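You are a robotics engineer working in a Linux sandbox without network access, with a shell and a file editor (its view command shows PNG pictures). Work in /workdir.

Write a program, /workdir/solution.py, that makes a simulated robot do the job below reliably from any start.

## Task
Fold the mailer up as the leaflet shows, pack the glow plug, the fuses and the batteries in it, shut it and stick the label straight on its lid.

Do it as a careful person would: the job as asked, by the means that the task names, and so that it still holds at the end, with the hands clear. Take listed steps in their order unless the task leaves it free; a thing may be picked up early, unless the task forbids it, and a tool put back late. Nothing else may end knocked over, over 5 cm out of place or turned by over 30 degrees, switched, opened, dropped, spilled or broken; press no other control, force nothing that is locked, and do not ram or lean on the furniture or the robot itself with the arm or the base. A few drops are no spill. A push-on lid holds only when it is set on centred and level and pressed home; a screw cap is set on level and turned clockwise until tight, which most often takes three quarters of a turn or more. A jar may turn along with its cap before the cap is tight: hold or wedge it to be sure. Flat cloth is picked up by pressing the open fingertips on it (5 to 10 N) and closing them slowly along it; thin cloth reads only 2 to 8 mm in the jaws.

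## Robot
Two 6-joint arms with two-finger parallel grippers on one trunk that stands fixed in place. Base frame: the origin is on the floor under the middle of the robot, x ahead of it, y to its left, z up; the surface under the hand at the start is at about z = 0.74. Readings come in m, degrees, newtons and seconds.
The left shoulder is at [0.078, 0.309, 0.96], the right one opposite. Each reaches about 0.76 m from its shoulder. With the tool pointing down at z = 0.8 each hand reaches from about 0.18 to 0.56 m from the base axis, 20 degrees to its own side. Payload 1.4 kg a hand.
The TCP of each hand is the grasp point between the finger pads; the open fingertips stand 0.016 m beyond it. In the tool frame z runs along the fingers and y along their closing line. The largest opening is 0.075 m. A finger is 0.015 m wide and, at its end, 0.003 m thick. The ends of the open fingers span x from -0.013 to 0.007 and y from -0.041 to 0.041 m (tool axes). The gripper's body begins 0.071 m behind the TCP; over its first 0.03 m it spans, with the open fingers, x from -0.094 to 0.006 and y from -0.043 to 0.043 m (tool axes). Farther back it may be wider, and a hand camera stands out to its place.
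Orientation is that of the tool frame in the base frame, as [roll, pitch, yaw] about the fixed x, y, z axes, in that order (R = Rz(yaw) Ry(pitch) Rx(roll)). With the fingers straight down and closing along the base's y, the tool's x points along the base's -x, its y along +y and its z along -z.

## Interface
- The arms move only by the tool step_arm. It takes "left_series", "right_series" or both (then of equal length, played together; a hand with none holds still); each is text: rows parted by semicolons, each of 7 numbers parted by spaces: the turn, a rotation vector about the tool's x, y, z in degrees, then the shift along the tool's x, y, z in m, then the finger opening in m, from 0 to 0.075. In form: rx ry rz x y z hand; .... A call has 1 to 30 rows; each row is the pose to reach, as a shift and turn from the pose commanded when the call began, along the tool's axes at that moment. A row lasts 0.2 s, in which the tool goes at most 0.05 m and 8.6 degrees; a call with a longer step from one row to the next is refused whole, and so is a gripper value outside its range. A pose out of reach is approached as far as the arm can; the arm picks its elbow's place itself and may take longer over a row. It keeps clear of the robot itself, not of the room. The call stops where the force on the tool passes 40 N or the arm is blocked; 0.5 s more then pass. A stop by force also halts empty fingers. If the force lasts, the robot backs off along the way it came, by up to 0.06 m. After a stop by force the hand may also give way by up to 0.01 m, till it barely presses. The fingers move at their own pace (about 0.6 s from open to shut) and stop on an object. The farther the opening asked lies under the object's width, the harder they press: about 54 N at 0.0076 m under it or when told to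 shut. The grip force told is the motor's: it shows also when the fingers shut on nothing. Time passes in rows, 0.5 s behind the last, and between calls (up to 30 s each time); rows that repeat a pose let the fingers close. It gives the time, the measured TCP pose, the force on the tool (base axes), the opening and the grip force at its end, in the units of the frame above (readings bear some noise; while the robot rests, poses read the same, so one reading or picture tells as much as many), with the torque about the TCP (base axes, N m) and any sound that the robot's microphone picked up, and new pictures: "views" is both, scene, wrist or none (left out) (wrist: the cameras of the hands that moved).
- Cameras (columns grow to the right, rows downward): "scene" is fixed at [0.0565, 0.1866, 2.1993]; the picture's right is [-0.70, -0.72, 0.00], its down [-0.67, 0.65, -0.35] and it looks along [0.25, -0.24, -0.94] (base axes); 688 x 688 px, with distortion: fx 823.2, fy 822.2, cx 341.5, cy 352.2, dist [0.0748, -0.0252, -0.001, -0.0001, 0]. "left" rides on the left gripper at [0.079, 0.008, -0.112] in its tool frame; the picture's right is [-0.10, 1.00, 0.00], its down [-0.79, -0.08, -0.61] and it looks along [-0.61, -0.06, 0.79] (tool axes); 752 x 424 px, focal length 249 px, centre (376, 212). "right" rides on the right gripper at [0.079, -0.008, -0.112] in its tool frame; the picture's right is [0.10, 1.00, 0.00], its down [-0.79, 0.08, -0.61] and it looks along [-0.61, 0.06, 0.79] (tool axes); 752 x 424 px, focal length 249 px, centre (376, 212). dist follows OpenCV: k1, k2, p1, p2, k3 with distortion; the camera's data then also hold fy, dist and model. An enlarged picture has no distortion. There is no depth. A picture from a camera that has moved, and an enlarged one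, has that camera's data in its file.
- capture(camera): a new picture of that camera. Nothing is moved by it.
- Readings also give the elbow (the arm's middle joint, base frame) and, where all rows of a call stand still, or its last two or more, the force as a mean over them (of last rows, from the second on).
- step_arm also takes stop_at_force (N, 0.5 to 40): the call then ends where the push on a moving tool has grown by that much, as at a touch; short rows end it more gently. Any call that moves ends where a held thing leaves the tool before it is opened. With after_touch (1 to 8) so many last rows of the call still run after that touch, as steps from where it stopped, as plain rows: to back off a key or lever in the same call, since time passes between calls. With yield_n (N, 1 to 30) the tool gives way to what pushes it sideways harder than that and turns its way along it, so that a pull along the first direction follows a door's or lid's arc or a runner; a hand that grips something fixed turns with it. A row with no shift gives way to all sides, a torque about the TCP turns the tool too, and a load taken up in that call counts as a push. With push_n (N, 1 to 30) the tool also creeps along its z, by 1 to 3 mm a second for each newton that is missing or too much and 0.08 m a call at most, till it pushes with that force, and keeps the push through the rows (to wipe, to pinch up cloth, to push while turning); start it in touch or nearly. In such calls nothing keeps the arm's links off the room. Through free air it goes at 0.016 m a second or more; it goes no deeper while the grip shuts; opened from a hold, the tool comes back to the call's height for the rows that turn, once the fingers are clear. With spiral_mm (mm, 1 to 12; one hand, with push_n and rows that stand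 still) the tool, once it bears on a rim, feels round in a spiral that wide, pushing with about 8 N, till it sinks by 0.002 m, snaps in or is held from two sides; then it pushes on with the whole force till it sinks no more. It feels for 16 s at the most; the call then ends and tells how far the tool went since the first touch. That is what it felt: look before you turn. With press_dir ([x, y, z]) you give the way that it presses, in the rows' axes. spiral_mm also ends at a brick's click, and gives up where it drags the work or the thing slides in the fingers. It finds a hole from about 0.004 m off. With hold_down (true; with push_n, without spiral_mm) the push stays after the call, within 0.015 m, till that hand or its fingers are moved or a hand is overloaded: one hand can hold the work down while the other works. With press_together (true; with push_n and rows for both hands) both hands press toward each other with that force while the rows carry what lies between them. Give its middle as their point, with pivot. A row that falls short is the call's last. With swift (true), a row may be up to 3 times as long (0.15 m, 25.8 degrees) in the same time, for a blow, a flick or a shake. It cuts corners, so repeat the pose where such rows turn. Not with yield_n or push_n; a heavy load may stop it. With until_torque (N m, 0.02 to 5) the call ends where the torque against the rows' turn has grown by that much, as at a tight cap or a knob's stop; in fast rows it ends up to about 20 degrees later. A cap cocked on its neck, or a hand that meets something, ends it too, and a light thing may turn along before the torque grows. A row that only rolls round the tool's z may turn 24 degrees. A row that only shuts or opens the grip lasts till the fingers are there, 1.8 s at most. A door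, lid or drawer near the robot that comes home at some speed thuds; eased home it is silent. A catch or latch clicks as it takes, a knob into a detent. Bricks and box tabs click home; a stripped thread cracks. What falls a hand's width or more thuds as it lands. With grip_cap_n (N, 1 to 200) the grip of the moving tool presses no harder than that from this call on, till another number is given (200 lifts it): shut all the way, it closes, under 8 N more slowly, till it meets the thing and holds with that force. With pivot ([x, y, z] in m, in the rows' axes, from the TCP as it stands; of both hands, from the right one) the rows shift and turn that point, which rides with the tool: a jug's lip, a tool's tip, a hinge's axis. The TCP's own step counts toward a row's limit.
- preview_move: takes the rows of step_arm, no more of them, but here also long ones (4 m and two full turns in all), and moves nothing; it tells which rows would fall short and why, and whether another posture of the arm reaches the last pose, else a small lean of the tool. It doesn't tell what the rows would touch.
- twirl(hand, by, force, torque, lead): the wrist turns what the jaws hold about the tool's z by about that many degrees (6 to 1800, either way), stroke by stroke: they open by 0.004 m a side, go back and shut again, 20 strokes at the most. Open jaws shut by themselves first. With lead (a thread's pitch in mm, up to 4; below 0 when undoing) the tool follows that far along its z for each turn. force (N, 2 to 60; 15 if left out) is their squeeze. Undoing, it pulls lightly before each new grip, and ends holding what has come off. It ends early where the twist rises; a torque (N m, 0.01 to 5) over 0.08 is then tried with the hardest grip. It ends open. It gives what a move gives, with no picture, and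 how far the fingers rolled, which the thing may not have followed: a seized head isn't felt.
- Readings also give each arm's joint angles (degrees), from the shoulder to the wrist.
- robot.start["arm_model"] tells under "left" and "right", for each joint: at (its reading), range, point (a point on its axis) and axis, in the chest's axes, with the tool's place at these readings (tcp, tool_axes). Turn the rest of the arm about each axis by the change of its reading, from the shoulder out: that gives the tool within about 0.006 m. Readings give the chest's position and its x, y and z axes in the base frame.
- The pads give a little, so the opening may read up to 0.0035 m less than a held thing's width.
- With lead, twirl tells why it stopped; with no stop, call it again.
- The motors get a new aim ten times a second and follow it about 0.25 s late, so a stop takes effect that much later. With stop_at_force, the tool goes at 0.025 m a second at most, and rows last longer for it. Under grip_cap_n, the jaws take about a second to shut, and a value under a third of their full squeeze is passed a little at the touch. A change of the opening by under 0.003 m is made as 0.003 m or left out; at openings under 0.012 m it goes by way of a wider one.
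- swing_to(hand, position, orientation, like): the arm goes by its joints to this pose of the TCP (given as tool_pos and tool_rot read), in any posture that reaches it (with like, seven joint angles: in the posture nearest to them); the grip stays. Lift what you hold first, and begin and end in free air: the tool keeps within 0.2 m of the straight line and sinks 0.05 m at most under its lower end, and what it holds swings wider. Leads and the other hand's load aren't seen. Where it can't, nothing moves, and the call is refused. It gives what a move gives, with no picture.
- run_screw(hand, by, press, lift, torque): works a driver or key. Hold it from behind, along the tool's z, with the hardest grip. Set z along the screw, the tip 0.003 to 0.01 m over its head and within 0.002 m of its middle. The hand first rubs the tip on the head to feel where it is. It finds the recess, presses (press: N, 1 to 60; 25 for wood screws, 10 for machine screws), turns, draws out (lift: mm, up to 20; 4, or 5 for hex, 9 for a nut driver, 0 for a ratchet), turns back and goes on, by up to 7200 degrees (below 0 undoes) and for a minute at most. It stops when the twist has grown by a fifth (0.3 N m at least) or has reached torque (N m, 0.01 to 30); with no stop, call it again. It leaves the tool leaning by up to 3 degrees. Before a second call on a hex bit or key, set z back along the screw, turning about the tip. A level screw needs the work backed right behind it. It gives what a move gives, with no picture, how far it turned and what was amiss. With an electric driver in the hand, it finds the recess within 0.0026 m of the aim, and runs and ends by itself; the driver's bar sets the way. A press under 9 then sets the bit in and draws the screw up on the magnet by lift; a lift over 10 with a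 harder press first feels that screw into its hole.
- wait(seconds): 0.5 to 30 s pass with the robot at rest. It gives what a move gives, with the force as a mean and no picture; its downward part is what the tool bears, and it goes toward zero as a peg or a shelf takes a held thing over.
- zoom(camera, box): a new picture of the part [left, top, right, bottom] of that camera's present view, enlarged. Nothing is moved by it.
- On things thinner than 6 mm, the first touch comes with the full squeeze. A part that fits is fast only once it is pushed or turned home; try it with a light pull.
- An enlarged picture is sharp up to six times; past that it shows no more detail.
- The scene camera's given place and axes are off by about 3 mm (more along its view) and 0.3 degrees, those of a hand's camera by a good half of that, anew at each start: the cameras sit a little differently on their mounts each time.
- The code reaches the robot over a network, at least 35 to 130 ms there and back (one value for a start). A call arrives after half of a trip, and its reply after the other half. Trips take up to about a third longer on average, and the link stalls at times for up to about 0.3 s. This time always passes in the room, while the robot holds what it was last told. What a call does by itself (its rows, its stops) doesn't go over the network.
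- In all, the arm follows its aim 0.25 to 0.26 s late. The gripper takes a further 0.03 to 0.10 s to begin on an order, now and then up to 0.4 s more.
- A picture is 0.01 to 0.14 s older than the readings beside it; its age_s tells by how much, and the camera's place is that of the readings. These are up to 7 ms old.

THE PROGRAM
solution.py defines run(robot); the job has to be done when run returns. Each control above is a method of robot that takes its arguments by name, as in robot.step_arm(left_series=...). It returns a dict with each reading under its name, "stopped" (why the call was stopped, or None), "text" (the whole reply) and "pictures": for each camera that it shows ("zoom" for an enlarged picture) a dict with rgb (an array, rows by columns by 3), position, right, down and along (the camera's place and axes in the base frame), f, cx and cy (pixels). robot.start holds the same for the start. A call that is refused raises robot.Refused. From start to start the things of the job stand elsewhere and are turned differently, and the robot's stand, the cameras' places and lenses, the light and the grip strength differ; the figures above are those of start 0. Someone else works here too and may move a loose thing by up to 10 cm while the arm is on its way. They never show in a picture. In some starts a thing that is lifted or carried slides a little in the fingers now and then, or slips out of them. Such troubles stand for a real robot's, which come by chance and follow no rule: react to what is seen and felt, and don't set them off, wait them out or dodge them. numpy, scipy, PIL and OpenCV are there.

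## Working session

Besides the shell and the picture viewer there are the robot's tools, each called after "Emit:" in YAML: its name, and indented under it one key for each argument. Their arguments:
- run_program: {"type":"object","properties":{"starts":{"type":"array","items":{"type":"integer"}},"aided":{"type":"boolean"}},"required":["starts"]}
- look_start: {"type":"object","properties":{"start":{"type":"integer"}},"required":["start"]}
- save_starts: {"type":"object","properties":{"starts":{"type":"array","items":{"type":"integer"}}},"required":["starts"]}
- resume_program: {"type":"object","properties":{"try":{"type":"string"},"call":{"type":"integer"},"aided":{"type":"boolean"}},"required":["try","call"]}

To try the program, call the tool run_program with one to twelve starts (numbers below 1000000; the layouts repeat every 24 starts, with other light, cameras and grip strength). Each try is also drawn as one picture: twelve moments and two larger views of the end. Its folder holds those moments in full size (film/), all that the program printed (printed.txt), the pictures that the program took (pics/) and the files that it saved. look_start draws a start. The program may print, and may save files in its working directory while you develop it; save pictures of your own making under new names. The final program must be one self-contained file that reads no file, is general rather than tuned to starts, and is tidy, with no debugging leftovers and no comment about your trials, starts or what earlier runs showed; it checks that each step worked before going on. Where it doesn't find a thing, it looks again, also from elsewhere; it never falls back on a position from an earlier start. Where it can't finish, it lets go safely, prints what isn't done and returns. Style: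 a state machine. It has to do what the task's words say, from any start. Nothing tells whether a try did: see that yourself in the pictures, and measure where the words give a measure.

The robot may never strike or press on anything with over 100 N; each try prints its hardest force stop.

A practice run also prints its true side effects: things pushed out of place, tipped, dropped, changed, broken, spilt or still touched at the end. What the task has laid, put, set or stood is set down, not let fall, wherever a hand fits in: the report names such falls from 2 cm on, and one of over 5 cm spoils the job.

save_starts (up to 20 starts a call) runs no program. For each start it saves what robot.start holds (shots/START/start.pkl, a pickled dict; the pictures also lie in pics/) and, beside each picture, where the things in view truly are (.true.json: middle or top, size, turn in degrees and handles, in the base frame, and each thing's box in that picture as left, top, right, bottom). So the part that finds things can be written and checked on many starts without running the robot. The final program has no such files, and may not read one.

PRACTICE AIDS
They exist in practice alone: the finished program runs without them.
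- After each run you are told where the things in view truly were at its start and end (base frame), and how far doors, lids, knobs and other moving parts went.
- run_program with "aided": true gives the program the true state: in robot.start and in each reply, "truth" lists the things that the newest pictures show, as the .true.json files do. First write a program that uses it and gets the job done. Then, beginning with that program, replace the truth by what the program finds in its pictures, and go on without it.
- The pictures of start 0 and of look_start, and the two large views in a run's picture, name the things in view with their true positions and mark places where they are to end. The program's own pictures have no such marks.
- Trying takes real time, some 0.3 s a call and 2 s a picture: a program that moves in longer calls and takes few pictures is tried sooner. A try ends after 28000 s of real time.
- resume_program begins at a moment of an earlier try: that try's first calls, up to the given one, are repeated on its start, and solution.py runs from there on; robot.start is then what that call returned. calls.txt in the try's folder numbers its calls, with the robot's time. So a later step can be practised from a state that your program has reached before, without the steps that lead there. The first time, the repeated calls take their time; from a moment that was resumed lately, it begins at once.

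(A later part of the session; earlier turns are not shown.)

```bash
cd /workdir; for a in "102 94" "103 98"; do W=170 dev/v.sh $a 0 9999 | sed -E 's/(fr|ba|LF|RF|LB|RB|Lou|Rou|Lto|Rto|Lin|Rin)=[-0-9]+ //g'; done; cat src/30_vision.py
```

```text
1345 resumed (94, 13430) take_stock993
1351 see83 lr ok 431/57 d1,0,1 Lto=88(81) Lin=92(98)
1358 landed r [18 54 192] aim [15 57 195] F [-3 5 1] w 50 | fl=58 Rwi=102 Lwi=98 @429,8,-86 t0
1358 !card -1 row 8 r:flap 17
1362 STOPPED stopped in row 12 (right hand): the held thing left the tool; the commanded pose is now the measured one
1364 over r [18 -30 70] aim [15 -30 68] F [1 -1 6] w 38 | li=72 fl=107 Rwi=102 Lwi=98 @440,11,-86 t0
1371 see84 lr ok 440/46 d3,0,-3 li=92(92) fl=84(88) Rto=88(82) Rin=92(97) Lto=88(81) Lin=92(98)
1371 -- shut_lid > done | li=92(92) fl=84(88) Lto=88(81) Lin=92(98) @436,1,-89 @433,4,-88 t0 c1013
1378 resumed (98, 13758) take_stock982
1383 see94 lr ok 390/73 d-1,-1,0 fl=56(54) Lto=88(80) Lin=92(99)
1391 landed r [17 52 194] aim [15 54 195] F [-3 5 2] w 50 | fl=58 Rwi=102 Lwi=99 @433,5,-90 t0
1391 !card -1 row 8 r:flap 18
1396 over r [18 -30 70] aim [15 -30 68] F [-0 -0 5] w 38 | li=73 fl=107 Rwi=101 Lwi=99 @440,5,-89 t0
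1403 see95 lr ok 397/13 d1,-2,-1 fl=86(88) Rto=88(80) Lto=88(80) Lin=92(99)
1403 -- shut_lid > done | li=89(92) fl=86(88) Rto=88(80) Lto=88(80) Lin=92(99) @429,-8,-93 @433,-1,-91 t0 c1002

# ---------------------------------------------------------------- pictures

class Picture:
    """One picture with its camera's data, and the colour measures that tell card from the rest."""

    def __init__(self, data, camera, arm):
        self.camera = camera
        self.rgb = np.asarray(data['rgb'])
        self.size = np.array(self.rgb.shape[1::-1])
        self.focal = np.array([data['f'], data.get('fy', data['f'])])
        self.centre = np.array([data['cx'], data['cy']]) - 0.5
        self.distortion = data.get('dist')
        self.pose = pose(np.array(data['position']) * 1000 - UP * TABLE_Z,
                         rigid([data['right'], data['down'], data['along']]))
        self.log = np.log(cv2.GaussianBlur(self.rgb.astype(np.float32), (0, 0), 0.8) + 10)
        self.light = self.log.mean(2)
        self.warmth = self.log[..., 0] - self.log[..., 2]
        counts, edges = np.histogram(self.warmth[self.light > 4.2], np.arange(-0.4, 0.4, 0.02))
        self.card_warmth = edges[counts.argmax()] + 0.25
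        self.dark = 3.8 if camera == 'scene' else np.median(self.light[300:380, 320:430]) + 0.35
        self.own_hand = np.zeros_like(self.light)       # where the hand that carries the camera hides the view
        for part in hand_parts(arm.width) if arm else ():
            corners = self.pixels(apply(arm.reading, part), self.pose).round().astype(np.int32)
            cv2.fillConvexPoly(self.own_hand, cv2.convexHull(corners), 1)
        self.own_hand = cv2.dilate(self.own_hand, np.ones((7, 7)))

    def pixels(self, X, C):
        """Where points appear to a camera whose pose, in the points' frame, is C."""
        Y = (X - C[:3, 3]) @ C[:3, :3]
        x = Y[..., :2] / np.maximum(Y[..., 2:], 1)
        if self.distortion is not None:
            k1, k2, p1, p2, k3 = self.distortion
            r, a, b = np.minimum((x * x).sum(-1, keepdims=True), 1), x[..., :1], x[..., 1:]
            x = x * (1 + k1 * r + k2 * r ** 2 + k3 * r ** 3) + np.concatenate(
                [2 * p1 * a * b + p2 * (r + 2 * a * a), p1 * (r + 2 * b * b) + 2 * p2 * a * b], -1)
        return x * self.focal + self.centre

    def is_card(self):
        green = (self.log[..., 0] - self.log[..., 1]) / np.maximum(self.warmth, 0.01)
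        return (self.warmth > self.card_warmth) & (self.warmth < self.card_warmth + 0.75) & (green < 0.6) & (self.light > 3.8)

    def shows(self, U, border=3):
        return ((U > border) & (U < self.size - 1 - border)).all(-1)

    @staticmethod
    def sample(layer, U):
        return map_coordinates(layer, [U[..., 1], U[..., 0]], order=1, mode='nearest')


def edge_places(angles, chosen, faces):
    """Edge samples in the mailer's frame, on the given faces of the card, and their panels' axes."""
    frames = panel_frames(angles)
    F = np.array([frames[name] for name in PANELS])[EDGE_PANEL[chosen]]
    local = EDGE_POINT[chosen] + np.outer(faces, UP * HALF)
    return np.einsum('nij,nj->ni', F[:, :3, :3], local) + F[:, :3, 3], F[:, :3, :3]


def edges_in_view(picture, C, angles):
    """The edge samples a camera sees: number, face, pixel, outward normal, and whether no card lies behind."""
    eye, frames = C[:3, 3], panel_frames(angles)
    X, R = edge_places(angles, slice(None), np.zeros(len(EDGE_PANEL)))
    distance = np.linalg.norm(eye - X, axis=1)
    facing = ((eye - X) * R[:, :, 2]).sum(1) / distance
    faces = np.sign(facing)
    X = X + faces[:, None] * HALF * R[:, :, 2]
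    U = picture.pixels(X, C)
    along = picture.pixels(X + np.einsum('nij,nj->ni', R, EDGE_TANGENT), C) - U
    out = picture.pixels(X + np.einsum('nij,nj->ni', R, EDGE_OUT), C) - U
    length = np.linalg.norm(along, axis=1) + 1e-9
    N = np.c_[along[:, 1], -along[:, 0]] / length[:, None]
    N *= np.sign((N * out).sum(1))[:, None]
    folded = np.array([abs(angles.get(name, 0)) > 35 for name in PANELS])[EDGE_PANEL]
    seen = np.flatnonzero(((X - eye) @ C[:3, 2] > 25) & picture.shows(U) & (abs(facing) > 0.08)
                          & (length * distance > 0.25 * picture.focal[0]) & (folded | ~EDGE_IS_CREASE))
    seen = seen[(1 - card_met(frames, eye, X[seen], EDGE_PANEL[seen])[0]) * distance[seen] < 1.5]
    beyond = X[seen] + (N[seen] @ C[:3, :2].T) * (3.5 + distance[seen, None] / picture.focal[0])
    return seen, faces[seen], U[seen], N[seen], card_met(frames, eye, beyond)[1] < 0


def edge_candidates(picture, U, N, rim, reach):
    """Along each normal: where edges lie, how strong they are, and whether a hand hides the place."""
    s = np.arange(-reach - 1.5, reach + 1.6, 0.5)
    line = U[:, None] + s[None, :, None] * N[:, None]
    warmth, light = picture.sample(picture.warmth, line), picture.sample(picture.light, line)
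    card = (warmth > picture.card_warmth) & (light > 3.4)
    rim_step = (warmth[:, :-4] - warmth[:, 4:]) * card[:, :-4]
    inner_step = 2 * abs(light[:, :-4] - light[:, 4:]) * card[:, :-4]
    step = np.where(rim[:, None], rim_step, inner_step)
    before, middle, after = step[:, :-2], step[:, 1:-1], step[:, 2:]
    own_hand = picture.sample(picture.own_hand, line) > 0.5
    peak = (middle >= before) & (middle > after) & (middle > 0.12) & ~own_hand[:, 3:-3]
    place = s[3:-3] + 0.25 * (before - after) / np.minimum(before - 2 * middle + after, -1e-6)
    hidden = (own_hand | (light < picture.dark) & ~card)[:, abs(s) < 4].any(1)
    return np.where(peak, place, 0), peak * np.minimum(middle / 0.25, 1), hidden


class View:
    """A picture and the pose that its camera is thought to have in the mailer's frame."""

    def __init__(self, picture, C):
        self.picture, self.C = picture, C
        self.pivot = np.zeros(3) if picture.camera == 'scene' else C[:3, 3] + 150 * C[:3, 2]

    def nudged(self, x):
        R = turn(x[3:6])
        return pose(self.pivot + R @ (self.C[:3, 3] - self.pivot) + x[:3], R @ self.C[:3, :3])

    def nudge_to(self, C):
        D = C @ inv(self.C)
        return np.r_[apply(D, self.pivot) - self.pivot, turn_of(D[:3, :3])]


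class EdgeFit:
    """Fits the cameras' poses in the mailer's frame, and the loose creases' angles, to the edges in pictures."""

    def __init__(self, views, spread, angles, loose, nudges, reaches):
        self.views, self.first_angles, self.loose, self.n = views, angles, dict(loose), len(spread)
        self.x = np.r_[nudges, np.zeros(len(loose))]
        self.prior = np.diag(np.r_[np.zeros(self.n), [1 / loose[name] ** 2 for name in self.loose]])
        self.prior[:self.n, :self.n] = np.linalg.inv(spread)
        for reach in reaches:
            self.improve(reach)
        self.angles = self.angles_at(self.x[self.n:])
        self.merit = self.matched - self.missed - self.x @ self.prior @ self.x

    def angles_at(self, changes):
        return {**self.first_angles, **{name: self.first_angles[name] + c for name, c in zip(self.loose, changes)}}

    def evidence(self, number, reach):
        """For the edges in one view: their Jacobian, which are rims, and what the picture has near them."""
        view, columns = self.views[number], np.r_[6 * number:6 * number + 6, self.n:len(self.x)]
        x = self.x[columns]
        edges = edges_in_view(view.picture, view.nudged(x), self.angles_at(x[6:]))
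        seen, faces, U, N, rim = [part[edges[-1] | (reach <= 12)] for part in edges]

        def offsets(x):
            X = edge_places(self.angles_at(x[6:]), seen, faces)[0]
            return ((view.picture.pixels(X, view.nudged(x)) - U) * N).sum(1)

        J = np.zeros((len(seen), len(self.x)))
        J[:, columns] = slope(offsets, x)
        return (J, rim, *edge_candidates(view.picture, U, N, rim, reach), EDGE_PANEL[seen], U, np.full(len(U), number))

    def improve(self, reach):
        parts = zip(*[self.evidence(number, reach) for number in range(len(self.views))])
        J, rim, place, strength, hidden, panel, U, number = map(np.concatenate, parts)
        change, each = np.zeros(len(self.x)), np.arange(len(J))
        for scale in reach * np.array([0.7, 0.5, 0.4, 0.3, 0.3]):
            score = strength / (1 + ((place - (J @ change)[:, None]) / scale) ** 2) ** 2
            best = score.argmax(1)
            weight = score[each, best] * np.where(rim, 1, 0.5) / (4 * scale ** 2 + 1)
            H = J.T @ (J * weight[:, None]) + self.prior
            change = np.linalg.solve(H, J.T @ (weight * place[each, best]) - self.prior @ self.x)
        self.x = self.x + change
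        self.covariance = np.linalg.inv(H)
        good = (strength[each, best] > 0) & (abs(place[each, best] - J @ change) < 1.5)
        bad = ~good & ~hidden & rim
        self.matched, self.missed = int(good.sum()), int(bad.sum())
        self.astray = [name for n, name in enumerate(PANELS) if bad[panel == n].sum() > 10 + (good & rim)[panel == n].sum()]
        self.marks = U, good, rim, hidden, number


# ---------------------------------------------------------------- what is known

UNSURE = 10     # a crease's doubt from which on any angle is tried for it


def shapes(name):
    """The angles that are worth trying for a crease, and for a side's three creases together."""
    side, _, part = name.partition(' ')
    if part == 'outer':
        return [{side + ' outer': outer, side + ' top': top, side + ' inner': inner} for outer, top, inner in
                ((0, 14, 0), (18, 16, 4), (35, 20, 8), (52, 22, 10), (52, 38, 40), (55, 48, 62), (72, 45, 50), (90, 50, 50), (90, 84, 96))]
    return [] if part in ('top', 'inner') else [{name: angle} for angle in range(0, 111, 10)]


class Tracker:
    """A Kalman filter on the arms' joint offsets, the cameras' mounts and the mailer's place; and its creases."""

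    OFFSETS = {'left': slice(0, 6), 'right': slice(9, 15)}
    MOUNTS = {'left': slice(6, 9), 'right': slice(15, 18)}
    SCENE, PLACE = slice(18, 24), slice(24, 27)
    MEANS = {'left': slice(27, 33), 'right': slice(33, 39)}     # about these the offsets vary with the posture
    VARIATION = 0.9
    UNMODELLED = np.array([1.0, 1.0, 1.0, 0.25, 0.25, 0.25])
    SURPRISE = np.diag(([1.0] * 6 + [0] * 3) * 2 + [0] * 6 + [6, 6, 2] + [0] * 12) ** 2

    def __init__(self, rig):
        self.rig = rig
        self.x = np.zeros(39)
        self.P = np.diag(([0] * 6 + [1.2] * 3) * 2 + [3, 3, 5, 0.3, 0.3, 0.3, 100, 100, 30] + [1.2, 1.2, 1.5, 2, 2, 2] * 2) ** 2
        for name in HANDS:
            self.drift(name, 0)
        self.angles = {name: 0.0 for name in PANELS[1:]}
        self.doubt = {name: 0.0 for name in PANELS[1:]}
        self.fixed = set()      # the creases that are locked
        self.postures = {name: arm.angles for name, arm in rig.arms.items()}

    @property
    def M(self):
        return flat_pose(*self.x[self.PLACE])

    def place(self, x, y, yaw, shift=10, twist=3):
        """The mailer is now about here."""
        self.x[self.PLACE] = x, y, yaw
        self.P[self.PLACE, :] = self.P[:, self.PLACE] = 0
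        self.disturb(shift, twist)

    def follow(self, spot, place, twist):
        """A spot of the mailer has been taken to this place, and the mailer turned by this much."""
        yaw = self.x[self.PLACE][2] + twist
        self.place(*(place - turn(UP * yaw) @ spot)[:2], yaw)

    def disturb(self, shift, twist):
        self.P[self.PLACE, self.PLACE] += np.diag([shift, shift, twist]) ** 2

    def drift(self, name, kept):
        """An arm has moved: its offsets keep only this share of their difference from their means."""
        joints, F = self.OFFSETS[name], np.eye(len(self.x))
        F[joints, joints], F[joints, self.MEANS[name]] = np.eye(6) * kept, np.eye(6) * (1 - kept)
        self.x, self.P = F @ self.x, F @ self.P @ F.T
        self.P[joints, joints] += np.eye(6) * (1 - kept ** 2) * self.VARIATION ** 2

    def camera(self, picture, x=None):
        """The true pose of the camera that has just taken this picture."""
        x = self.x if x is None else x
        if picture.camera == 'scene':
            error = x[self.SCENE]
            return picture.pose @ pose(error[:3], turn(error[3:]))
        arm = self.rig.arms[picture.camera]
        mount = inv(arm.forward(arm.angles)) @ picture.pose
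        return arm.true_pose(x[self.OFFSETS[arm.name]]) @ mount @ pose(x[self.MOUNTS[arm.name]])

    def search(self, picture, middle, span, twist):
        """The place (x, y, yaw) within these bounds at which the mailer's shape covers the most card."""
        C = self.camera(picture)
        frames = panel_frames(self.angles)
        X, R = edge_places(self.angles, slice(None, None, 5), np.zeros(len(EDGE_PANEL[::5])))
        out = np.einsum('nij,nj->ni', R, EDGE_OUT[::5])
        bare = card_met(frames, apply(inv(self.M), C[:3, 3]), X + 12 * out)[1] < 0
        points = np.vstack([X - 12 * out, (X + 12 * out)[bare]])
        weights = np.r_[np.ones(len(X)), -np.ones(bare.sum())]
        card = np.where(picture.is_card(), 1, -0.4).astype(np.float32)

        def best(middle, span, twist, step):
            blur = 0.4 * step * picture.focal[0] / np.linalg.norm(C[:3, 3] - [*middle[:2], 0])
            layer = cv2.copyMakeBorder(cv2.GaussianBlur(card, (0, 0), blur), 1, 1, 1, 1, cv2.BORDER_CONSTANT, 0)
            steps = np.arange(-span, span + 1, step)
            places = np.array([(middle[0] + x, middle[1] + y, 0) for x in steps for y in steps])
            found = []
            for yaw in middle[2] + np.arange(-twist, twist + 1, step / 2):
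                U = picture.pixels(places[:, None] + points @ turn(UP * yaw).T, C)
                U = np.clip(U + 1.5, 0, picture.size + 1).astype(int)
                scores = layer[U[..., 1], U[..., 0]] @ weights
                found.append((scores.max(), *places[scores.argmax(), :2], yaw))
            return sorted(found, reverse=True)

        return max(best(rough[1:], 18, 9, 6)[0] for rough in best(middle, span, twist, 20)[:5])[1:]

    def expect(self, angles, doubt):
        """These creases have been bent, to about these angles."""
        for name in set(angles) - self.fixed:
            self.angles[name], self.doubt[name] = angles[name], max(doubt, self.doubt[name])

    def know(self, angles, doubt):
        """These creases are held at these angles; without any doubt, for good."""
        self.angles.update(angles)
        self.doubt.update(dict.fromkeys(angles, doubt))
        self.fixed.update(angles if doubt == 0 else ())

    def fit(self, pictures):
        """The best fit of the mailer to pictures, near where it is thought to be, and the filter's state after it."""
        def relative(picture, x):
            return inv(flat_pose(*x[self.PLACE])) @ self.camera(picture, x)

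        views = [View(picture, relative(picture, self.x)) for picture in pictures]
        J = slope(lambda x: np.concatenate([view.nudge_to(relative(view.picture, x)) for view in views]), self.x)
        loose = {name: max(doubt, 3) for name, doubt in self.doubt.items()
                 if name not in self.fixed and (doubt > 1.5 or abs(self.angles[name]) > 8)}
        guesses = []
        for P, reaches, odds in ((self.P, [12], 15), (self.P + self.SURPRISE, [30, 20, 12], 0), (self.P + self.SURPRISE, [12], 0)):
            spread = J @ P @ J.T + np.diag(np.tile(self.UNMODELLED, len(views)) ** 2)
            fit = EdgeFit(views, spread, self.angles, loose, np.zeros(len(J)), reaches + [8, 5, 3, 3])
            guesses.append((fit.merit + odds, fit, P, spread))
        _, fit, P, spread = max(guesses, key=lambda guess: guess[0])
        for name in PANELS[1:]:
            if loose.get(name, 0) >= UNSURE or name in set(fit.astray) - self.fixed and fit.matched > fit.missed:
                for shape in shapes(name):
                    if max(abs(angle - fit.angles[crease]) for crease, angle in shape.items()) > 5:
                        loose.update({crease: max(6, loose.get(crease, 0)) for crease in shape})
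                        other = EdgeFit(views, spread, {**fit.angles, **shape}, loose, fit.x[:fit.n], [8, 8, 5, 3, 3])
                        fit = other if other.merit > fit.merit + 8 and other.matched > fit.matched + 4 else fit
        gain = P @ J.T @ np.linalg.inv(spread)
        return fit, self.x + gain @ fit.x[:fit.n], P - gain @ (spread - fit.covariance[:fit.n, :fit.n]) @ gain.T

    def observe(self, *pictures):
        """Fits the mailer to pictures just taken, seeks it if it is not where it was, and tells whether it was found."""
        for name in [picture.camera for picture in pictures if picture.camera in HANDS]:
            now = self.rig.arms[name].angles
            moved, self.postures[name] = abs(now - self.postures[name]), now
            self.drift(name, 1 / np.hypot(1, 0.11 + 0.014 * moved + 0.009 * moved.max()))
        known = self.x.copy(), self.P.copy()
        fit, x, P = self.fit(pictures)
        for camera in ('scene',) + HANDS:
            if fit.missed > 0.25 * fit.matched:
                self.place(*self.search(self.rig.picture(camera), known[0][self.PLACE], 120, 90), 8, 3)
                other = self.fit(pictures)
                fit, x, P = other if other[0].merit > fit.merit + 30 else (fit, x, P)
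        self.last_fit = fit
        if fit.matched < 50 or fit.missed > 0.45 * fit.matched:
            self.x, self.P = known
            return False
        self.x, self.P = x, P
        self.angles.update(fit.angles)
        for (name, doubt), variance in zip(fit.loose.items(), fit.covariance.diagonal()[fit.n:]):
            self.doubt[name] = min(doubt, 3 * variance ** 0.5 + 0.2 * doubt)
        for name, arm in self.rig.arms.items():
            change = self.x[self.OFFSETS[name]] - arm.offset
            arm.offset, arm.aim = arm.offset + change, arm.aim + change
        return True
```

```bash
cd /workdir; cat src/60_job.py; cat src/50_plan.py
```

```text
# ---------------------------------------------------------------- the job

class GiveUp(Exception):
    """A step has failed too often."""


class Job(Planner):
    """The state machine. Each state does one thing and names the next state; take_stock goes by what has been seen."""

    def __init__(self, robot):
        super().__init__(robot)
        self.attempts = Counter()
        self.wanted = None          # the course on which the mailer is to be moved
        self.corrections = 0        # how many short moves of the mailer have been made in a row
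        self.blocking = None        # the cartons to be moved, and the zone that they are to leave
        self.inspected = False
        self.style = None           # how the label is held
        self.label_state = 'on the feeder'

    def run(self):
        state = 'survey'
        try:
            while state != 'done':
                state = self.step(state)
        except GiveUp as reason:
            print('Stopped:', reason)
            self.leave()
        for _, work in self.undone():
            print('Not done:', work)

    def step(self, state):
        try:
            return getattr(self, state)()
        except (Trouble, self.rig.robot.Refused) as trouble:
            LOG('TROUBLE', state, trouble)
            self.attempt('trouble in ' + state, 8, str(trouble))
            return 'recover'

    def attempt(self, name, limit, reason='it does not succeed'):
        """Counts an attempt at something, and tells how many went before."""
        self.attempts[name] += 1
        if self.attempts[name] > limit:
            raise GiveUp('%s: %s' % (name, reason))
        return self.attempts[name] - 1

    def undone(self):
        """The states whose work is not done, in their order, each with its work."""
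        angles, shut = self.angles, self.angles['lid'] > 80
        steps = [('raise_walls', 'raising the front and the back wall', wall_move(angles, self.side, self.front_enough)),
                 ('fold_ears', 'folding the ears in', ear_move(angles)),
                 ('seat_tabs', 'pressing the tabs home', self.unseated()),
                 ('roll_sides', 'rolling the side walls in', side_move(angles)),
                 ('pack', 'packing the goods', not all(carton.packed for carton in self.cartons)),
                 ('fold_wings', 'folding the wings of the lid', not shut and wing_move(angles, self.wings_enough)),
                 ('fold_flap', 'folding the tuck flap', not shut and angles['flap'] < 42),
                 ('shut_lid', 'shutting the lid', not shut),
                 ('peel_label', 'peeling the label off', self.label_state == 'on the feeder'),
                 ('lay_label', 'laying the label on the lid', self.label_state in ('on the feeder', 'in the hand')),
                 ('smooth_label', 'sticking the label down straight', self.label_state != 'stuck')]
        return [(state, work) for state, work, pending in steps if pending]

    def unseated(self):
        return [sign for sign in SIDES if rolled(self.angles, sign) and self.tabs[sign] < 2]

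    def take_stock(self):
        return (self.undone() + [('finish', '')])[0][0]

    # -------- getting ready

    def survey(self):
        pictures = {name: Picture(data, name, self.rig.arms.get(name)) for name, data in self.rig.robot.start['pictures'].items()}
        self.mailer.place(450, 0, 0)
        self.mailer.place(*self.mailer.search(pictures['scene'], (450, 0, 0), 200, 180), 6, 3)
        self.mailer.observe(pictures['scene'])
        self.mailer.observe(pictures['left'], pictures['right'])
        for thing in self.things:
            self.spot(thing, pictures['scene'])
        for arm in self.hand.values():
            self.rig.swing_to(arm, arm.posture(pose([330, 250 * arm.side, 170], attitude(150 * arm.side))))
        self.look()
        return 'lay_plan'

    def lay_plan(self):
        missing = [thing for thing in self.things if thing.T is None]
        if missing:
            self.find(*missing)
            self.park(self.left, self.right)
        self.plan()
        return 'take_stock'

    def head_for(self, goal, X=None):
        """The state that brings the mailer nearer to a goal, or clears the way there and the points X of cartons."""
        self.wanted = self.course(self.mailer.M, goal, self.angles)
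        zone = card_points(self.angles, self.wanted).reshape(-1, 3)
        return self.clear(zone if X is None else np.vstack([zone, X])) or 'move_mailer'

    def clear(self, zone):
        """The state that clears a zone of cartons, or None if there are none in it."""
        self.blocking = self.in_the_way(zone), zone
        return 'move_carton' if self.blocking[0] else None

    def move_carton(self):
        self.attempt('moving the cartons', 24)
        cartons, zone = self.blocking
        later = np.vstack([zone] + [X for name, (_, X) in self.sites.items() if name not in self.attempts and not self.inspected])
        ways = [(*self.way_out(carton, zone, later), carton) for carton in cartons]
        _, poses, carton = min(ways, key=lambda way: way[0])
        if poses is None:
            raise Trouble('the %s cannot be moved' % carton.name)
        LOG('drag', carton.name, poses[0][:2, 3], poses[-1][:2, 3], [round(way[0]) for way in ways if way[1]])
        if self.right.true_pose()[1, 3] > -150:
            self.park(self.right)
        self.drag(carton, poses)
        return 'take_stock'

    def move_mailer(self):
        self.attempt('moving the mailer', 20)
        LOG('move', self.wanted[0][:2, 3], bearing(self.wanted[0][:3, 0]), '->', self.wanted[-1][:2, 3], bearing(self.wanted[-1][:3, 0]))
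        course = self.wanted
        self.corrections = self.corrections + 1 if len(course) < 4 else 0
        turns = [gap(A, B)[1] > 0.1 for A, B in zip(course, course[1:])]
        leg = course[:(turns + [not turns[0]]).index(not turns[0]) + 1]
        if has_handle(self.angles):
            self.steer(course)
        elif turns[0]:
            self.swivel(leg)
        else:
            self.slide(leg)
        return 'take_stock'

    def lies_at(self, goal, distance, angle):
        """Whether the mailer lies within these bounds of a goal. They widen with each small correction that falls short."""
        return (gap(self.mailer.M, goal) < np.array([distance, angle]) * (1 + self.corrections / 4)).all()

    def make_room(self, move):
        """The state that makes room for a move, or None if it can be made where the mailer lies."""
        if move.name not in self.sites:
            return 'lay_plan'
        M, goal = self.mailer.M, self.sites[move.name][0]
        needed = 0 if self.lies_at(goal, 12, 5) else ENOUGH
        if self.lies_at(goal, 6, 4) or self.lies_at(goal, np.inf, 13) and self.margin(M, move.keys) > needed:
            return self.clear(self.swept(M, move.keys, self.angles))
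        return self.head_for(goal, self.swept(goal, move.keys, self.angles))

    def make_ready_to_close(self):
        """The state that brings the mailer to where it is packed and shut, or None if it is there."""
        return None if self.lies_at(CLOSING_PLACE, 20, 7) else self.head_for(CLOSING_PLACE)

    # -------- folding

    def make(self, move):
        if state := self.make_room(move):
            return state
        self.attempt(move.name, 5)
        if isinstance(move.bend, Roll):
            self.roll(move)
        elif isinstance(move.bend, Prise):
            self.prise(move)
        else:
            self.fold(move)
        return self.check(move)

    def check(self, move):
        """Takes a second look at a crease that does not clearly show the angle that a move was to leave it at."""
        crease = move.bend.crease
        if abs(self.angles[crease] - move.bend.outcome(move.goal)[crease]) > 14 or self.mailer.doubt[crease] > 5:
            self.review(crease)
        return 'take_stock'

    def raise_walls(self):
        move = wall_move(self.angles, self.side, self.front_enough)
        if move.bend.crease == 'front' and self.attempts[move.name] > 2:
            self.front_enough = 55
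        return self.make(move)

    def fold_ears(self):
        self.front_enough = 45      # handling the mailer lets the wall sag
        return self.make(ear_move(self.angles))

    def roll_sides(self):
        return self.make(side_move(self.angles))

    def seat_tabs(self):
        """Tabs that have not been heard to click are pressed home. If they stay silent throughout, they were home."""
        sign = self.unseated()[0]
        before = self.attempt('the tabs on the ' + SIDES[sign], 9)
        if before == 3:
            self.relock(self.hand[sign], sign)
        else:
            self.seat(self.hand[sign], sign, (0, -26, 22)[before % 3])
        if before >= 6 and rolled(self.angles, sign):
            self.count_tabs(sign, 2)
        return 'take_stock'

    # -------- packing

    def pack(self):
        if self.load:
            return 'set_carton_in'
        if state := self.make_ready_to_close():
            return state
        loose = [carton for carton in self.cartons if not carton.packed]
        if not self.inspected or any(carton.T is None for carton in loose):
            self.park(self.left)
            self.go((self.right, self.at(shifted(on_wall(1), [60, -10, 90]))))
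            self.find(*loose)
            self.inspected = True
        next_ones = loose[:1] if loose[0].in_front else loose
        for carton in next_ones:
            G = self.carton_grasp(carton, carton.T)
            if G is not None:
                self.attempt('picking up the ' + carton.name, 8)
                self.pick(carton, G)
                return 'pack'
        self.blocking = next_ones, card_points(self.angles, [self.mailer.M])[0]
        return 'move_carton'

    def set_carton_in(self):
        self.set_in()
        return 'check_packing'

    def check_packing(self):
        T = self.inspect()
        alone = not any(carton.packed for carton in self.cartons[1:])
        if T is not None and self.cartons[0].packed and alone and T[1, 3] > -24 and self.attempt('making room inside', 9) < 3:
            self.nudge(T)
            return 'check_packing'
        for carton in self.cartons:
            carton.T = None if carton.packed else carton.T
        return 'take_stock'

    # -------- shutting and labelling

    def fold_wings(self):
        if state := self.make_ready_to_close():
            return state
        move = wing_move(self.angles, self.wings_enough)
        if self.attempt(move.name, 7) % 2:
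            self.wings_enough -= 3
        self.fold(move)
        return self.check(move)

    def fold_flap(self):
        if state := self.make_ready_to_close():
            return state
        self.attempt('folding the flap', 4)
        self.review('flap')
        self.crease_flap(self.right, self.left, 1)
        return 'take_stock'

    def shut_lid(self):
        self.attempt('shutting the lid', 4)
        self.tuck(self.right, 1)
        return 'take_stock'

    def peel_label(self):
        self.style, place = self.label_plan()
        if not self.lies_at(place, 20, 5):
            return self.head_for(place)
        self.attempt('peeling the label', 6)
        self.park(self.left)
        if self.peel(self.style):
            self.label_state = 'in the hand'
        return 'take_stock'

    def lay_label(self):
        self.attempt('laying the label', 3)
        self.lay(self.style)
        self.label_state = 'on the lid'
        return 'take_stock'

    def smooth_label(self):
        self.attempt('smoothing the label', 2, 'it is not seen to lie straight on the lid')
        self.smooth()
        T = self.label_on_lid()
        if T is not None and abs(wrap(bearing(T[:3, 0]), 180)) < 10:
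            self.label_state = 'stuck'
        return 'take_stock'

    def finish(self):
        self.park(self.left, self.right)
        self.look()
        return 'take_stock' if self.undone() else 'done'

    # -------- when something has gone wrong

    def let_go(self, arm):
        """A hand that carries nothing eases off, opens if it grips the card, and backs away along its fingers."""
        path = Path(arm).to(arm.true_pose(), rows=2, within=np.inf)
        if arm.width > 1:
            path.grip(max(arm.opening, arm.width + 20)).dwell(3)
        back = np.clip(230 - path.pose[2, 3], 0, 85)
        self.rig.play(path.by(back * (UP / 4 - path.pose[:3, 2]), within=np.inf), grip_cap_n=200)
        self.rig.play(self.up(arm, 110))

    def recover(self):
        """Gets the hands clear and looks at everything afresh."""
        if self.load and self.left.width < 5:
            self.load, self.left.shape = None, HAND_POINTS
        busy = [self.left] * bool(self.load) + [self.right] * (self.label_state == 'in the hand')
        for arm in self.hand.values():
            if arm not in busy:
                self.let_go(arm)
        self.mailer.disturb(10, 4)
        self.review(*[name for name in WALLS + ('lid', 'flap') if self.angles['back'] > 8])
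        if not self.sites:
            return 'lay_plan'
        if self.load:
            return 'take_stock'
        if self.inspected and not all(carton.packed for carton in self.cartons):
            self.inspected = False
            return 'check_packing'
        self.find(*[carton for carton in self.cartons if not carton.packed])
        return 'take_stock'

    def leave(self):
        """Sets down what is held, and takes the hands away."""
        try:
            if self.load:
                self.go((self.left, shifted(self.load[1], UP * 30)))
                self.unload(self.load[1])
            for arm in self.hand.values():
                self.let_go(arm)
            self.park(self.left, self.right)
        except (Trouble, self.rig.robot.Refused) as trouble:
            print('The hands are not clear:', trouble)


def run(robot):
    Job(robot).run()


# ---------------------------------------------------------------- room to work in

CLOSING_PLACE = flat_pose(424, -5, -90)
AMPLE, ENOUGH = 24, 11              # the margin that a move is planned with, and that it is still made with


def legs(*stops):
    """Poses, close together, that lead from each stop to the next."""
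    poses = [stops[0]]
    for A, B in zip(stops, stops[1:]):
        distance, angle = gap(A, B)
        poses += [blend(A, B, t) for t in np.linspace(0, 1, int(np.ceil(max(distance / 22, angle / 6) - 0.05)) + 1)[1:]]
    return poses


def card_points(angles, poses):
    """Points on the edges of the mailer in each of these poses."""
    X = edge_places(angles, slice(None, None, 4), np.zeros(len(EDGE_PANEL[::4])))[0]
    return np.array([apply(M, X) for M in poses])


class Planner(Packer):
    """Finds the places at which the mailer can be worked on, and the ways to get it there and the cartons out of the way."""

    def __init__(self, robot):
        super().__init__(robot)
        self.side = 1           # where the lid lies while the front and the back wall are raised
        self.sites = {}         # by the name of a move: the mailer's place for it, and the points that it sweeps

    def swept(self, M, keys, angles):
        return np.vstack([self.hand[sign].body(M @ T) for sign, T in keys] + [card_points(angles, [M])[0]])

    def margin(self, M, keys, angles=None):
        """How well hands reach these poses with the mailer at M, and keep off the shelf and the feeder."""
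        margins = []
        for sign, T in keys:
            arm = self.hand[sign]
            q = arm.posture(M @ T)
            if q is None:
                return -100
            margins.append(3 * np.minimum(q - arm.low, arm.high - q).min())
        X = self.swept(M, keys, angles or self.angles)
        return min(*margins, shelf_distance(X), self.label.distance(X).min())

    def site(self, moves, places, start):
        """The place at which the most of these moves can be made in a row, and their number."""
        def merit(M):
            margins = []
            for move in moves:
                margins.append(self.margin(M, move.keys, move.bend.rest))
                if margins[-1] < AMPLE:
                    break
            good = [margin for margin in margins if margin >= AMPLE]
            distance, angle = gap(start, M)
            return len(good), min(good + [45] if good else margins) - distance / 12 - angle

        (count, _), M = max(((merit(M), M) for M in places), key=lambda entry: entry[0])
        return M, max(count, 1)

    def plan(self):
        """Chooses the mailer's places for all moves up to the rolled sides."""
        M = self.mailer.M
        self.near, self.far = min(self.near, M[0, 3] - 30), max(self.far, card_points(self.angles, [M])[..., 0].max() + 5)
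        options = []
        for side in (1, -1):
            moves, angles = rehearse(self.angles, lambda angles: wall_move(angles, side, self.front_enough))
            places = [flat_pose(405, y, 90 - 90 * side) for y in range(-80, 161, 20)]
            first, count = self.site(moves, places, M) if moves else (M, 0)
            options.append(((count, -gap(M, first)[1]), side, moves, places))
        _, self.side, moves, places = max(options, key=lambda option: option[0])
        stages = [(moves, places), (rehearse(angles, lambda angles: ear_move(angles) or side_move(angles))[0],
                                    [flat_pose(x, y, -90) for x in (400, 420) for y in range(40, 201, 20)])]
        for moves, places in stages:
            while moves:
                goal, count = self.site(moves, places, M)
                way = card_points(moves[0].bend.rest, self.course(M, goal, moves[0].bend.rest)).reshape(-1, 3)
                for move in moves[:count]:
                    X = np.vstack([way, self.swept(goal, move.keys, move.bend.rest)])
                    self.sites[move.name], way = (goal, X[X[:, 2] < 50]), way[:0]
                LOG('site', goal[:2, 3], bearing(goal[:3, 0]), [(short(move.bend.crease), move.goal, int(self.margin(goal, move.keys, move.bend.rest))) for move in moves[:count]])
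                M, moves = goal, moves[count:]

    def course(self, M, goal, angles):
        """The mailer's poses on its way to a goal. Without a handle it slides or turns, and turns only where there is room."""
        def about(pivot):
            return [T @ inv(MIDDLE) for T in legs(start, pose(pivot, start[:3, :3]), pose(pivot, end[:3, :3]), end)]

        if has_handle(angles):
            return legs(M, goal)
        start, end = M @ MIDDLE, goal @ MIDDLE
        distance, angle = gap(M, goal)
        if angle < (12 if distance > 25 else 4):
            return legs(M, shifted(M, (goal - M)[:3, 3]))
        pivots = [T[:3, 3] for T in (start, end) if 380 < T[0, 3] < 475 and -60 < T[1, 3] < 170]
        options = []
        for pivot in pivots + [(x, y, 0) for x in (390, 415, 440, 465) for y in range(-40, 161, 25)]:
            poses = about(pivot)
            X = card_points(angles, poses)
            lack = (np.maximum(0, 28 - self.label.distance(X).min(1)) + np.maximum(0, X[..., 0].max(1) - self.far)
                    + np.maximum(0, 160 - X[..., 0].min(1)))
            slides = [np.linalg.norm(T[:3, 3] - pivot) > 14 for T in (start, end)]
            options.append((len(poses) + 12 * sum(slides) + lack.sum() / 2, poses if slides[0] else about(start[:3, 3])))
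        return min(options, key=lambda option: option[0])[1]

    def in_the_way(self, X):
        return [carton for carton in self.cartons if not carton.packed and carton.T is not None and carton.distance(X).min() < 24]

    def way_out(self, carton, zone, later):
        """What it costs to drag a carton out of a zone, and better out of a later one too; and the fingers' poses for it."""
        card = card_points(self.angles, [self.mailer.M])[0]
        others = np.vstack([other.rim() for other in self.cartons if other is not carton and other.T is not None] + [UP * 1000])
        least = [min(limit, carton.distance(X).min() - 1) for X, limit in ((card, 6), (others, 12))]
        options = []
        for x in range(int(np.clip(carton.T[0, 3], 310, 365)), 580, 22):
            for y in range(170, 525, 22):
                way = legs(carton.T, pose([x, y, carton.height], carton.T[:3, :3]))
                near = [np.array([carton.distance(X, T).min() for T in way]) for X in (card, others)]
                if len(way) > 1 and near[0].min() >= max(least[0], 0.5):
                    lacks = [(38 - carton.distance(X, way[-1]).min()) * weight for X, weight in ((zone, 30), (later, 5), (others, 10))]
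                    options.append((22 * len(way) + np.maximum(lacks, 0).sum() + 300 * (near[1].min() < least[1]), way))
        for cost, way in sorted(options, key=lambda option: option[0])[:40]:
            if self.carton_grasp(carton, way[-1]) is not None:
                poses = self.dragging(carton, way)
                if poses:
                    return cost, poses
        return np.inf, None

    def label_plan(self):
        """The way of holding the label, and the mailer's place, that leave the most room for peeling and laying it."""
        M, options = self.mailer.M, []
        places = [M] + [pose([425, y, 0], M[:3, :3]) for y in (0, -45, -90, -130)]
        for style in [(camera, lean, tilt) for tilt in (45, 33) for camera in (180, 0) for lean in (0, 20, -20, 40)]:
            poses = [self.label.T @ T for T in peeling(style)]
            postures = [self.right.posture(T) for T in poses]
            if any(q is None for q in postures):
                continue
            reach = min(3 * np.minimum(postures - self.right.low, self.right.high - postures).min(),
                        shelf_distance(np.vstack([self.right.body(T) for T in poses])))
            keys = [(1, T) for T in laying(style)[::3] + [shifted(laying(style)[0], UP * 45), BESIDE_LABEL]]
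            keys += [(-1, T) for T in (on_label(10, 40), on_label(10, -38), shifted(on_label(10, 40), UP * 60))]
            hands = apart(self.left.body(M @ on_label(8, 34)), self.right.body(M @ laying(style)[-1]))
            for place in places:
                merit = min(reach, self.margin(place, keys), hands - 25, 30) - gap(M, place)[0] / 25 - abs(style[1]) / 10 - (45 - style[2]) / 3
                options.append((merit, style, place))
        if not options:
            raise Trouble('the label is out of reach')
        LOG('label plan', max(options, key=lambda option: option[0])[:2])
        return max(options, key=lambda option: option[0])[1:]
```

```bash
cd /workdir; grep -n "STOPPED\|TROUBLE\|RESYNC\|TEXT" runs/094_start96/log.txt | cut -c1-220 | head -20; cat dev/ov.sh; cat dev/drysum.sh dev/dryall.sh
```

```text
148:507.8 RESYNC left 0.0 [17.9 -0.3 -4.9]
151:516.1 STOPPED stopped in row 3 (left hand): the force on the tool passed its limit at 40 N (the readings are from after the stop); the commanded pose is now the measured one
152:516.1 TROUBLE fold_ears stopped in row 3 (left hand): the force on the tool passed its limit at 40 N (the readings are from after the stop); the commanded pose is now the measured one
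154:520.9 STOPPED stopped in row 6 (left hand): the force on the tool passed its limit at 40 N (the readings are from after the stop); the commanded pose is now the measured one
155:520.9 TROUBLE recover stopped in row 6 (left hand): the force on the tool passed its limit at 40 N (the readings are from after the stop); the commanded pose is now the measured one
157:525.5 STOPPED stopped in row 6 (left hand): the force on the tool passed its limit at 40 N (the readings are from after the stop); the commanded pose is now the measured one
158:525.5 TROUBLE recover stopped in row 6 (left hand): the force on the tool passed its limit at 40 N (the readings are from after the stop); the commanded pose is now the measured one
160:529.6 STOPPED stopped in row 6 (left hand): the force on the tool passed its limit at 40 N (the readings are from after the stop); the commanded pose is now the measured one
161:529.6 TROUBLE recover stopped in row 6 (left hand): the force on the tool passed its limit at 40 N (the readings are from after the stop); the commanded pose is now the measured one
163:538.5 STOPPED stopped in row 13 (left hand): the arm was blocked; the commanded pose is now the measured one
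164:538.5 TROUBLE recover stopped in row 13 (left hand): the arm was blocked; the commanded pose is now the measured one
166:546.5 RESYNC left 1.0 [-11.5  -4.4  -7.7]
167:548.4 RESYNC right 1.0 [-1.8 -0.4 -1.5]
244:801.3 TEXT heard: click, click
272:889.8 TEXT heard: click, click
#!/bin/bash
# state overview: dev/ov.sh RUN START...
r=$1; shift
for s in "$@"; do echo; echo "== $s"; grep -E "TROUBLE|PRINT Stopped|^ *[0-9.]+ -- " runs/$(printf %03d $r)_start$s/log.txt | awk '{ if ($2=="--") { if ($3!=last) {if (n>1) printf "x%d", n; printf " %d:%s", $1, $3; n=1} else n++; last=$3 } else {if (n>1) printf "x%d", n; n=0; last=""; print "\n   ", substr($0,1,170)} } END {if (n>1) printf "x%d", n}'; done; echo
#!/bin/bash
for n in ${@:-$(seq 0 23)}; do f=/tmp/dry/start$n/log.txt
echo "L$n t=$(tail -1 $f | cut -c1-6) drags=$(grep -c ' drag ' $f) moves=$(grep -c ' move \[' $f) hands=$(grep '!hands' $f | awk '{print $3}' | sort -n | head -3 | tr '\n' ,) shelf=$(grep '!shelf' $f | awk '{print $3}' | sort -n | head -2| tr '\n' ,) $(grep -e TROUBLE -e TRACE -e Stopped $f | cut -c1-200 | sort -k2 -u | head -3)"
done
#!/bin/bash
cd /workdir; export OMP_NUM_THREADS=1 OPENBLAS_NUM_THREADS=1
L=${@:-$(seq 0 23)}
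echo $L | tr ' ' '\n' | xargs -P2 -n1 python3 dev/dry.py
```

```bash
cd /workdir; sed -n 145,153p runs/094_start96/log.txt | cut -c1-220; grep -h "RESYNC" runs/09[0-4]_start*/log.txt runs/08[3-9]_start*/log.txt | grep " 0.0 " | cut -c1-80 | head -30; sed -n 250,415p src/40_skills.py
```

```text
493.3   see30 lr ok 609/43 d-1,2,1 ba=59(59) LB=1(1)
500.6   see31 lr ok 372/23 d-1,0,0 fr=67() LB=-3()
500.6 -- fold_ears | ba=59 LB=-3 @430,62,-90 @444,54,-92 t0 c342
507.8 RESYNC left 0.0 [17.9 -0.3 -4.9]
509.6   see32 lr ok 681/84 d4,-3,-1 fr=70(69) LB=1(1)
514.8 hold r [37.4 -7.5  6.8] aim [35.  -2.   6.5] F [ 1.4 -4.3 22.8] | fr=69 ba=59 RF=89 RB=81 @444,54,-92 t0
516.1 STOPPED stopped in row 3 (left hand): the force on the tool passed its limit at 40 N (the readings are from after the stop); the commanded pose is now the measured one
516.1 TROUBLE fold_ears stopped in row 3 (left hand): the force on the tool passed its limit at 40 N (the readings are from after the stop); the commanded pose is now the measured one
516.1 -- fold_ears > recover | fr=70(69) @434,59,-91 @444,54,-92 t0 c353
934.3 RESYNC left 0.0 [ 1.1  1.9 20.7]
 61.9 RESYNC left 0.0 [ 3.9 -6.5 13.3]
 99.5 RESYNC left 0.0 [ 4.5 -8.4 11. ]
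507.8 RESYNC left 0.0 [17.9 -0.3 -4.9]
904.8 RESYNC left 0.0 [-0.4 -0.6 28.9]
1528.7 RESYNC left 0.0 [-11.6  -0.2  -8.4]
        for angle in np.linspace(start, goal, int((goal - start) / 11) + 2)[1:]:
            path.grip(bend.opening(angle)).to(self.at(bend.pose(angle)), self.way(bend.force(angle)), 10 if isinstance(bend, Lift) else 30)
        return path

    def stroke(self, arm, bend, goal):
        """Bends a crease towards the goal, harder while the fingers lag behind, and tells the angle reached."""
        angles = np.arange(bend.start, goal + 30)
        places = np.array([bend.pose(angle)[:3, 3] for angle in angles])
        marks = [bend.start] + [mark for mark in bend.marks if bend.start + 20 < mark < goal - 12] + [goal] * 4
        for start, mark in zip(marks, marks[1:]):
            self.rig.play(self.follow(arm, bend, start, mark))
            here = self.where(arm)[:3, 3]
            misses = np.linalg.norm(places - here, axis=1)
            reached = angles[misses.argmin()]
            REP('   stroke %.0f/%.0f off %.0f push %.1f out %.1f' % (reached, mark, misses.min(), bend.push, bend.outward), arm)
            if misses.min() > 32 or reached > goal - 2 - bend.inward / 2:
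                break
            along, across = bend.directions(reached)
            bend.push += np.clip(0.2 * (bend.pose(mark)[:3, 3] - here) @ across, -1, 2)
            if reached > 50:
                bend.outward += np.clip(0.2 * (places[misses.argmin()] - here) @ along, -1, 2.5)
        return reached

    def release(self, arm, bend, angle):
        """The fingers go back with the card until it stays, and get clear of it."""
        path, rest = Path(arm), bend.left_at(angle)
        for step in np.linspace(angle, rest, int((angle - rest) / 15) + 2)[1:]:
            path.to(self.at(shifted(bend.pose(step), bend.aside(step) * 12 * isinstance(bend, Lift))))
        self.mailer.expect(bend.outcome(angle), 6)
        self.rig.play(path.by(self.way(bend.aside(rest)) * 12).by(-path.pose[:3, 2] * 55))

    def fold(self, move):
        """Bends a crease past the angle at which it is to stay, lets it set, and looks at it."""
        arm = self.hand[move.sign]
        self.touch(move)
        reached = self.stroke(arm, move.bend, move.goal)
        if move.goal > 60:
            self.rig.wait(3)
            REP('   dwell', arm)
        self.release(arm, move.bend, reached)
        self.let_off(move)

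    def let_off(self, move):
        """Both hands rise from the mailer after a move, and look at it."""
        arm, holder = self.hand[move.sign], self.hand[-move.sign]
        if move.holding == 'pinch':
            self.rig.play(self.up(arm, 90))
            self.unpinch(holder)
        self.withdraw(90, arm, holder)

    def prise(self, move):
        """Presses on the card, draws the other finger in to a flat panel's edge, and tips the hand back."""
        arm, bend = self.hand[move.sign], move.bend
        self.park(self.other(arm))
        self.approach(50, (arm, bend.first))
        T, rest = self.at(bend.first), bend.left_at(move.goal)
        self.rig.play(Path(arm).grip(OPEN).to(shifted(T, UP * 8), rows=3))
        self.rig.settle(arm, shifted(T, UP * 8))
        for _ in range(4):
            self.rig.play(Path(arm).to(T, -UP * 2, rows=2).to(T, -UP * 16, rows=3).dwell())
            self.rig.play(Path(arm).grip(OPEN - 13).dwell(3), grip_cap_n=25)
            REP('prise', arm)
            bend.first, bend.width = pose(self.where(arm)[:3, 3], bend.first[:3, :3]), arm.width
            path = Path(arm).grip(40).dwell(2)
            for angle in np.linspace(bend.start, move.goal, 8)[1:]:
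                path.to(self.at(bend.pose(angle)), -UP * 18)
            self.rig.play(path.dwell(2), grip_cap_n=9)
            REP('prised', arm)
            if arm.width > 48:      # the edge has not slipped from the finger
                break
            self.rig.play(Path(arm).by(NO_FORCE, force=-UP * 6).grip(OPEN).dwell(3))
        self.mailer.expect({bend.crease: rest}, UNSURE)
        self.rig.play(Path(arm).to(self.at(bend.pose(rest)), -UP * 4).grip(OPEN).dwell(2))
        self.rig.play(Path(arm).by(self.way(AWAY[bend.panel]) * 4).by(UP * 60), grip_cap_n=200)
        self.look()

    def roll(self, move):
        """Raises a side, rolls it in between the front and the back wall, and draws its tabs into their slots."""
        arm, roll = self.hand[move.sign], move.bend
        self.touch(move)
        self.rig.play(self.follow(arm, roll, roll.start, 90))
        self.set_walls(move, 88)
        self.rig.play(self.follow(arm, roll, 90, 155))
        if any(self.curl(move, goal) for goal in (88, 86.5, 89)):
            self.rig.play(self.follow(arm, roll, 220, move.goal).dwell())
            REP('rolled', arm)
            self.set_walls(move, 90.5)
            self.mailer.expect({roll.crease: 57, roll.top: 50, roll.panel: 62}, UNSURE)
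            self.lock(arm, move.sign)
        else:
            self.mailer.expect({roll.crease: min(50, self.angles[roll.crease]), roll.top: 45, roll.panel: 15}, UNSURE)
        self.rig.play(self.up(arm, 80 if self.tabs[move.sign] else 125))
        REP('up', arm)
        self.let_off(move)

    def curl(self, move, goal):
        """Turns the inner wall down between the front and the back wall, set to this angle. Tells whether it has passed.

        If these lean in, it lands on them; if they lean out, their ears stand in its way.
        """
        arm, roll = self.hand[move.sign], move.bend
        for _ in range(2):
            self.mailer.expect({name: roll.angles(155)[name] for name in (roll.crease, roll.top, roll.panel)}, 10)
            self.mailer.expect({SIDES[move.sign] + ear: 90 for ear in (' front ear', ' back ear')}, 5)
            self.look()
            REP('at155 est %.1f %.1f' % (self.angles['front'], self.angles['back']), arm, self.hand[-move.sign])
            if self.angles[roll.crease] < 70:
                return False
            if max(abs(self.angles[name] - goal) for name in WALLS) < 2:
                break
            self.set_walls(move, goal)
        self.rig.play(self.follow(arm, roll, 155, 220).dwell(2))
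        REP('curled', arm)
        if self.where(arm)[2, 3] < roll.pose(220)[2, 3] + 13:
            return True
        self.rig.play(Path(arm).grip(roll.opening(155)).to(self.at(roll.pose(155)), rows=4))
        return False

    def lock(self, arm, sign):
        """Fingers astride a rolled side work at it until its tabs click home, and open."""
        before, place = self.rig.clicks, arm.true_pose()[:3, 3]
        place[2] = min(place[2], 20)
        for pinch in (8, 6, 10, 5, 8):
            self.squeeze(arm, sign, place)
            if 4 < arm.width < 11 and self.rig.clicks < before + 2:
                self.draw_down(arm, pinch)
            if arm.width < 4 or self.rig.clicks > before:
                break
            self.rig.play(Path(arm).to(arm.true_pose()).grip(arm.width + 6).dwell())
        self.count_tabs(sign, self.rig.clicks - before)
        self.rig.play(Path(arm).to(arm.true_pose(), rows=2).grip(arm.width + 22).dwell(2), grip_cap_n=200)

    def count_tabs(self, sign, clicks):
        """Two tabs in their slots lock a side, and two locked sides the walls between them."""
        self.tabs[sign] += clicks
        if self.tabs[sign]:
            self.mailer.know(double_wall(sign), 3 * (self.tabs[sign] < 2))
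        if min(self.tabs[1], self.tabs[-1]) >= 2:
            self.mailer.know(dict.fromkeys(WALLS, 90), 0)

    def squeeze(self, arm, sign, place):
        """Shuts a double wall. The hand rocks outward meanwhile, which lifts the tabs over the base."""
        inward, outward, upright = (pose(place, self.way(leaning(31, lean, sign))) for lean in (-7, 4, 0))
        self.rig.play(Path(arm).to(inward, step=10).grip(0).dwell(2).to(outward, rows=3).dwell().to(upright).dwell(), grip_cap_n=25)
        REP('squeezed', arm)

    def draw_down(self, arm, pinch):
        """Grips a shut double wall so lightly that the fingers slide down it, and take the inner wall along."""
        self.rig.play(Path(arm).to(arm.true_pose()).grip(arm.width + 4).dwell())
        self.rig.play(Path(arm).grip(0).dwell(4), grip_cap_n=pinch)
        REP('regripped %d' % pinch, arm)
        self.rig.play(Path(arm).by(-UP * 2, force=-UP * 21, rows=5).dwell())
        REP('slid', arm)

    def seat(self, arm, sign, y):
        """Presses a double wall down by its top, which drives its tabs home."""
        T, before = standing(leaning(28, 0, sign), sign * 88.5, y, WALL + 1), self.rig.clicks
        self.approach(85, (arm, T))
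        self.hold(arm, T, 18)
        self.rig.play(Path(arm).dwell(3))
        self.count_tabs(sign, self.rig.clicks - before)
        self.withdraw(85, arm)

    def relock(self, arm, sign):
        """Takes a double wall between the fingers again, and works at its tabs."""
        T = pose([sign * 88, 0, 20], leaning(31, 0, sign))
```

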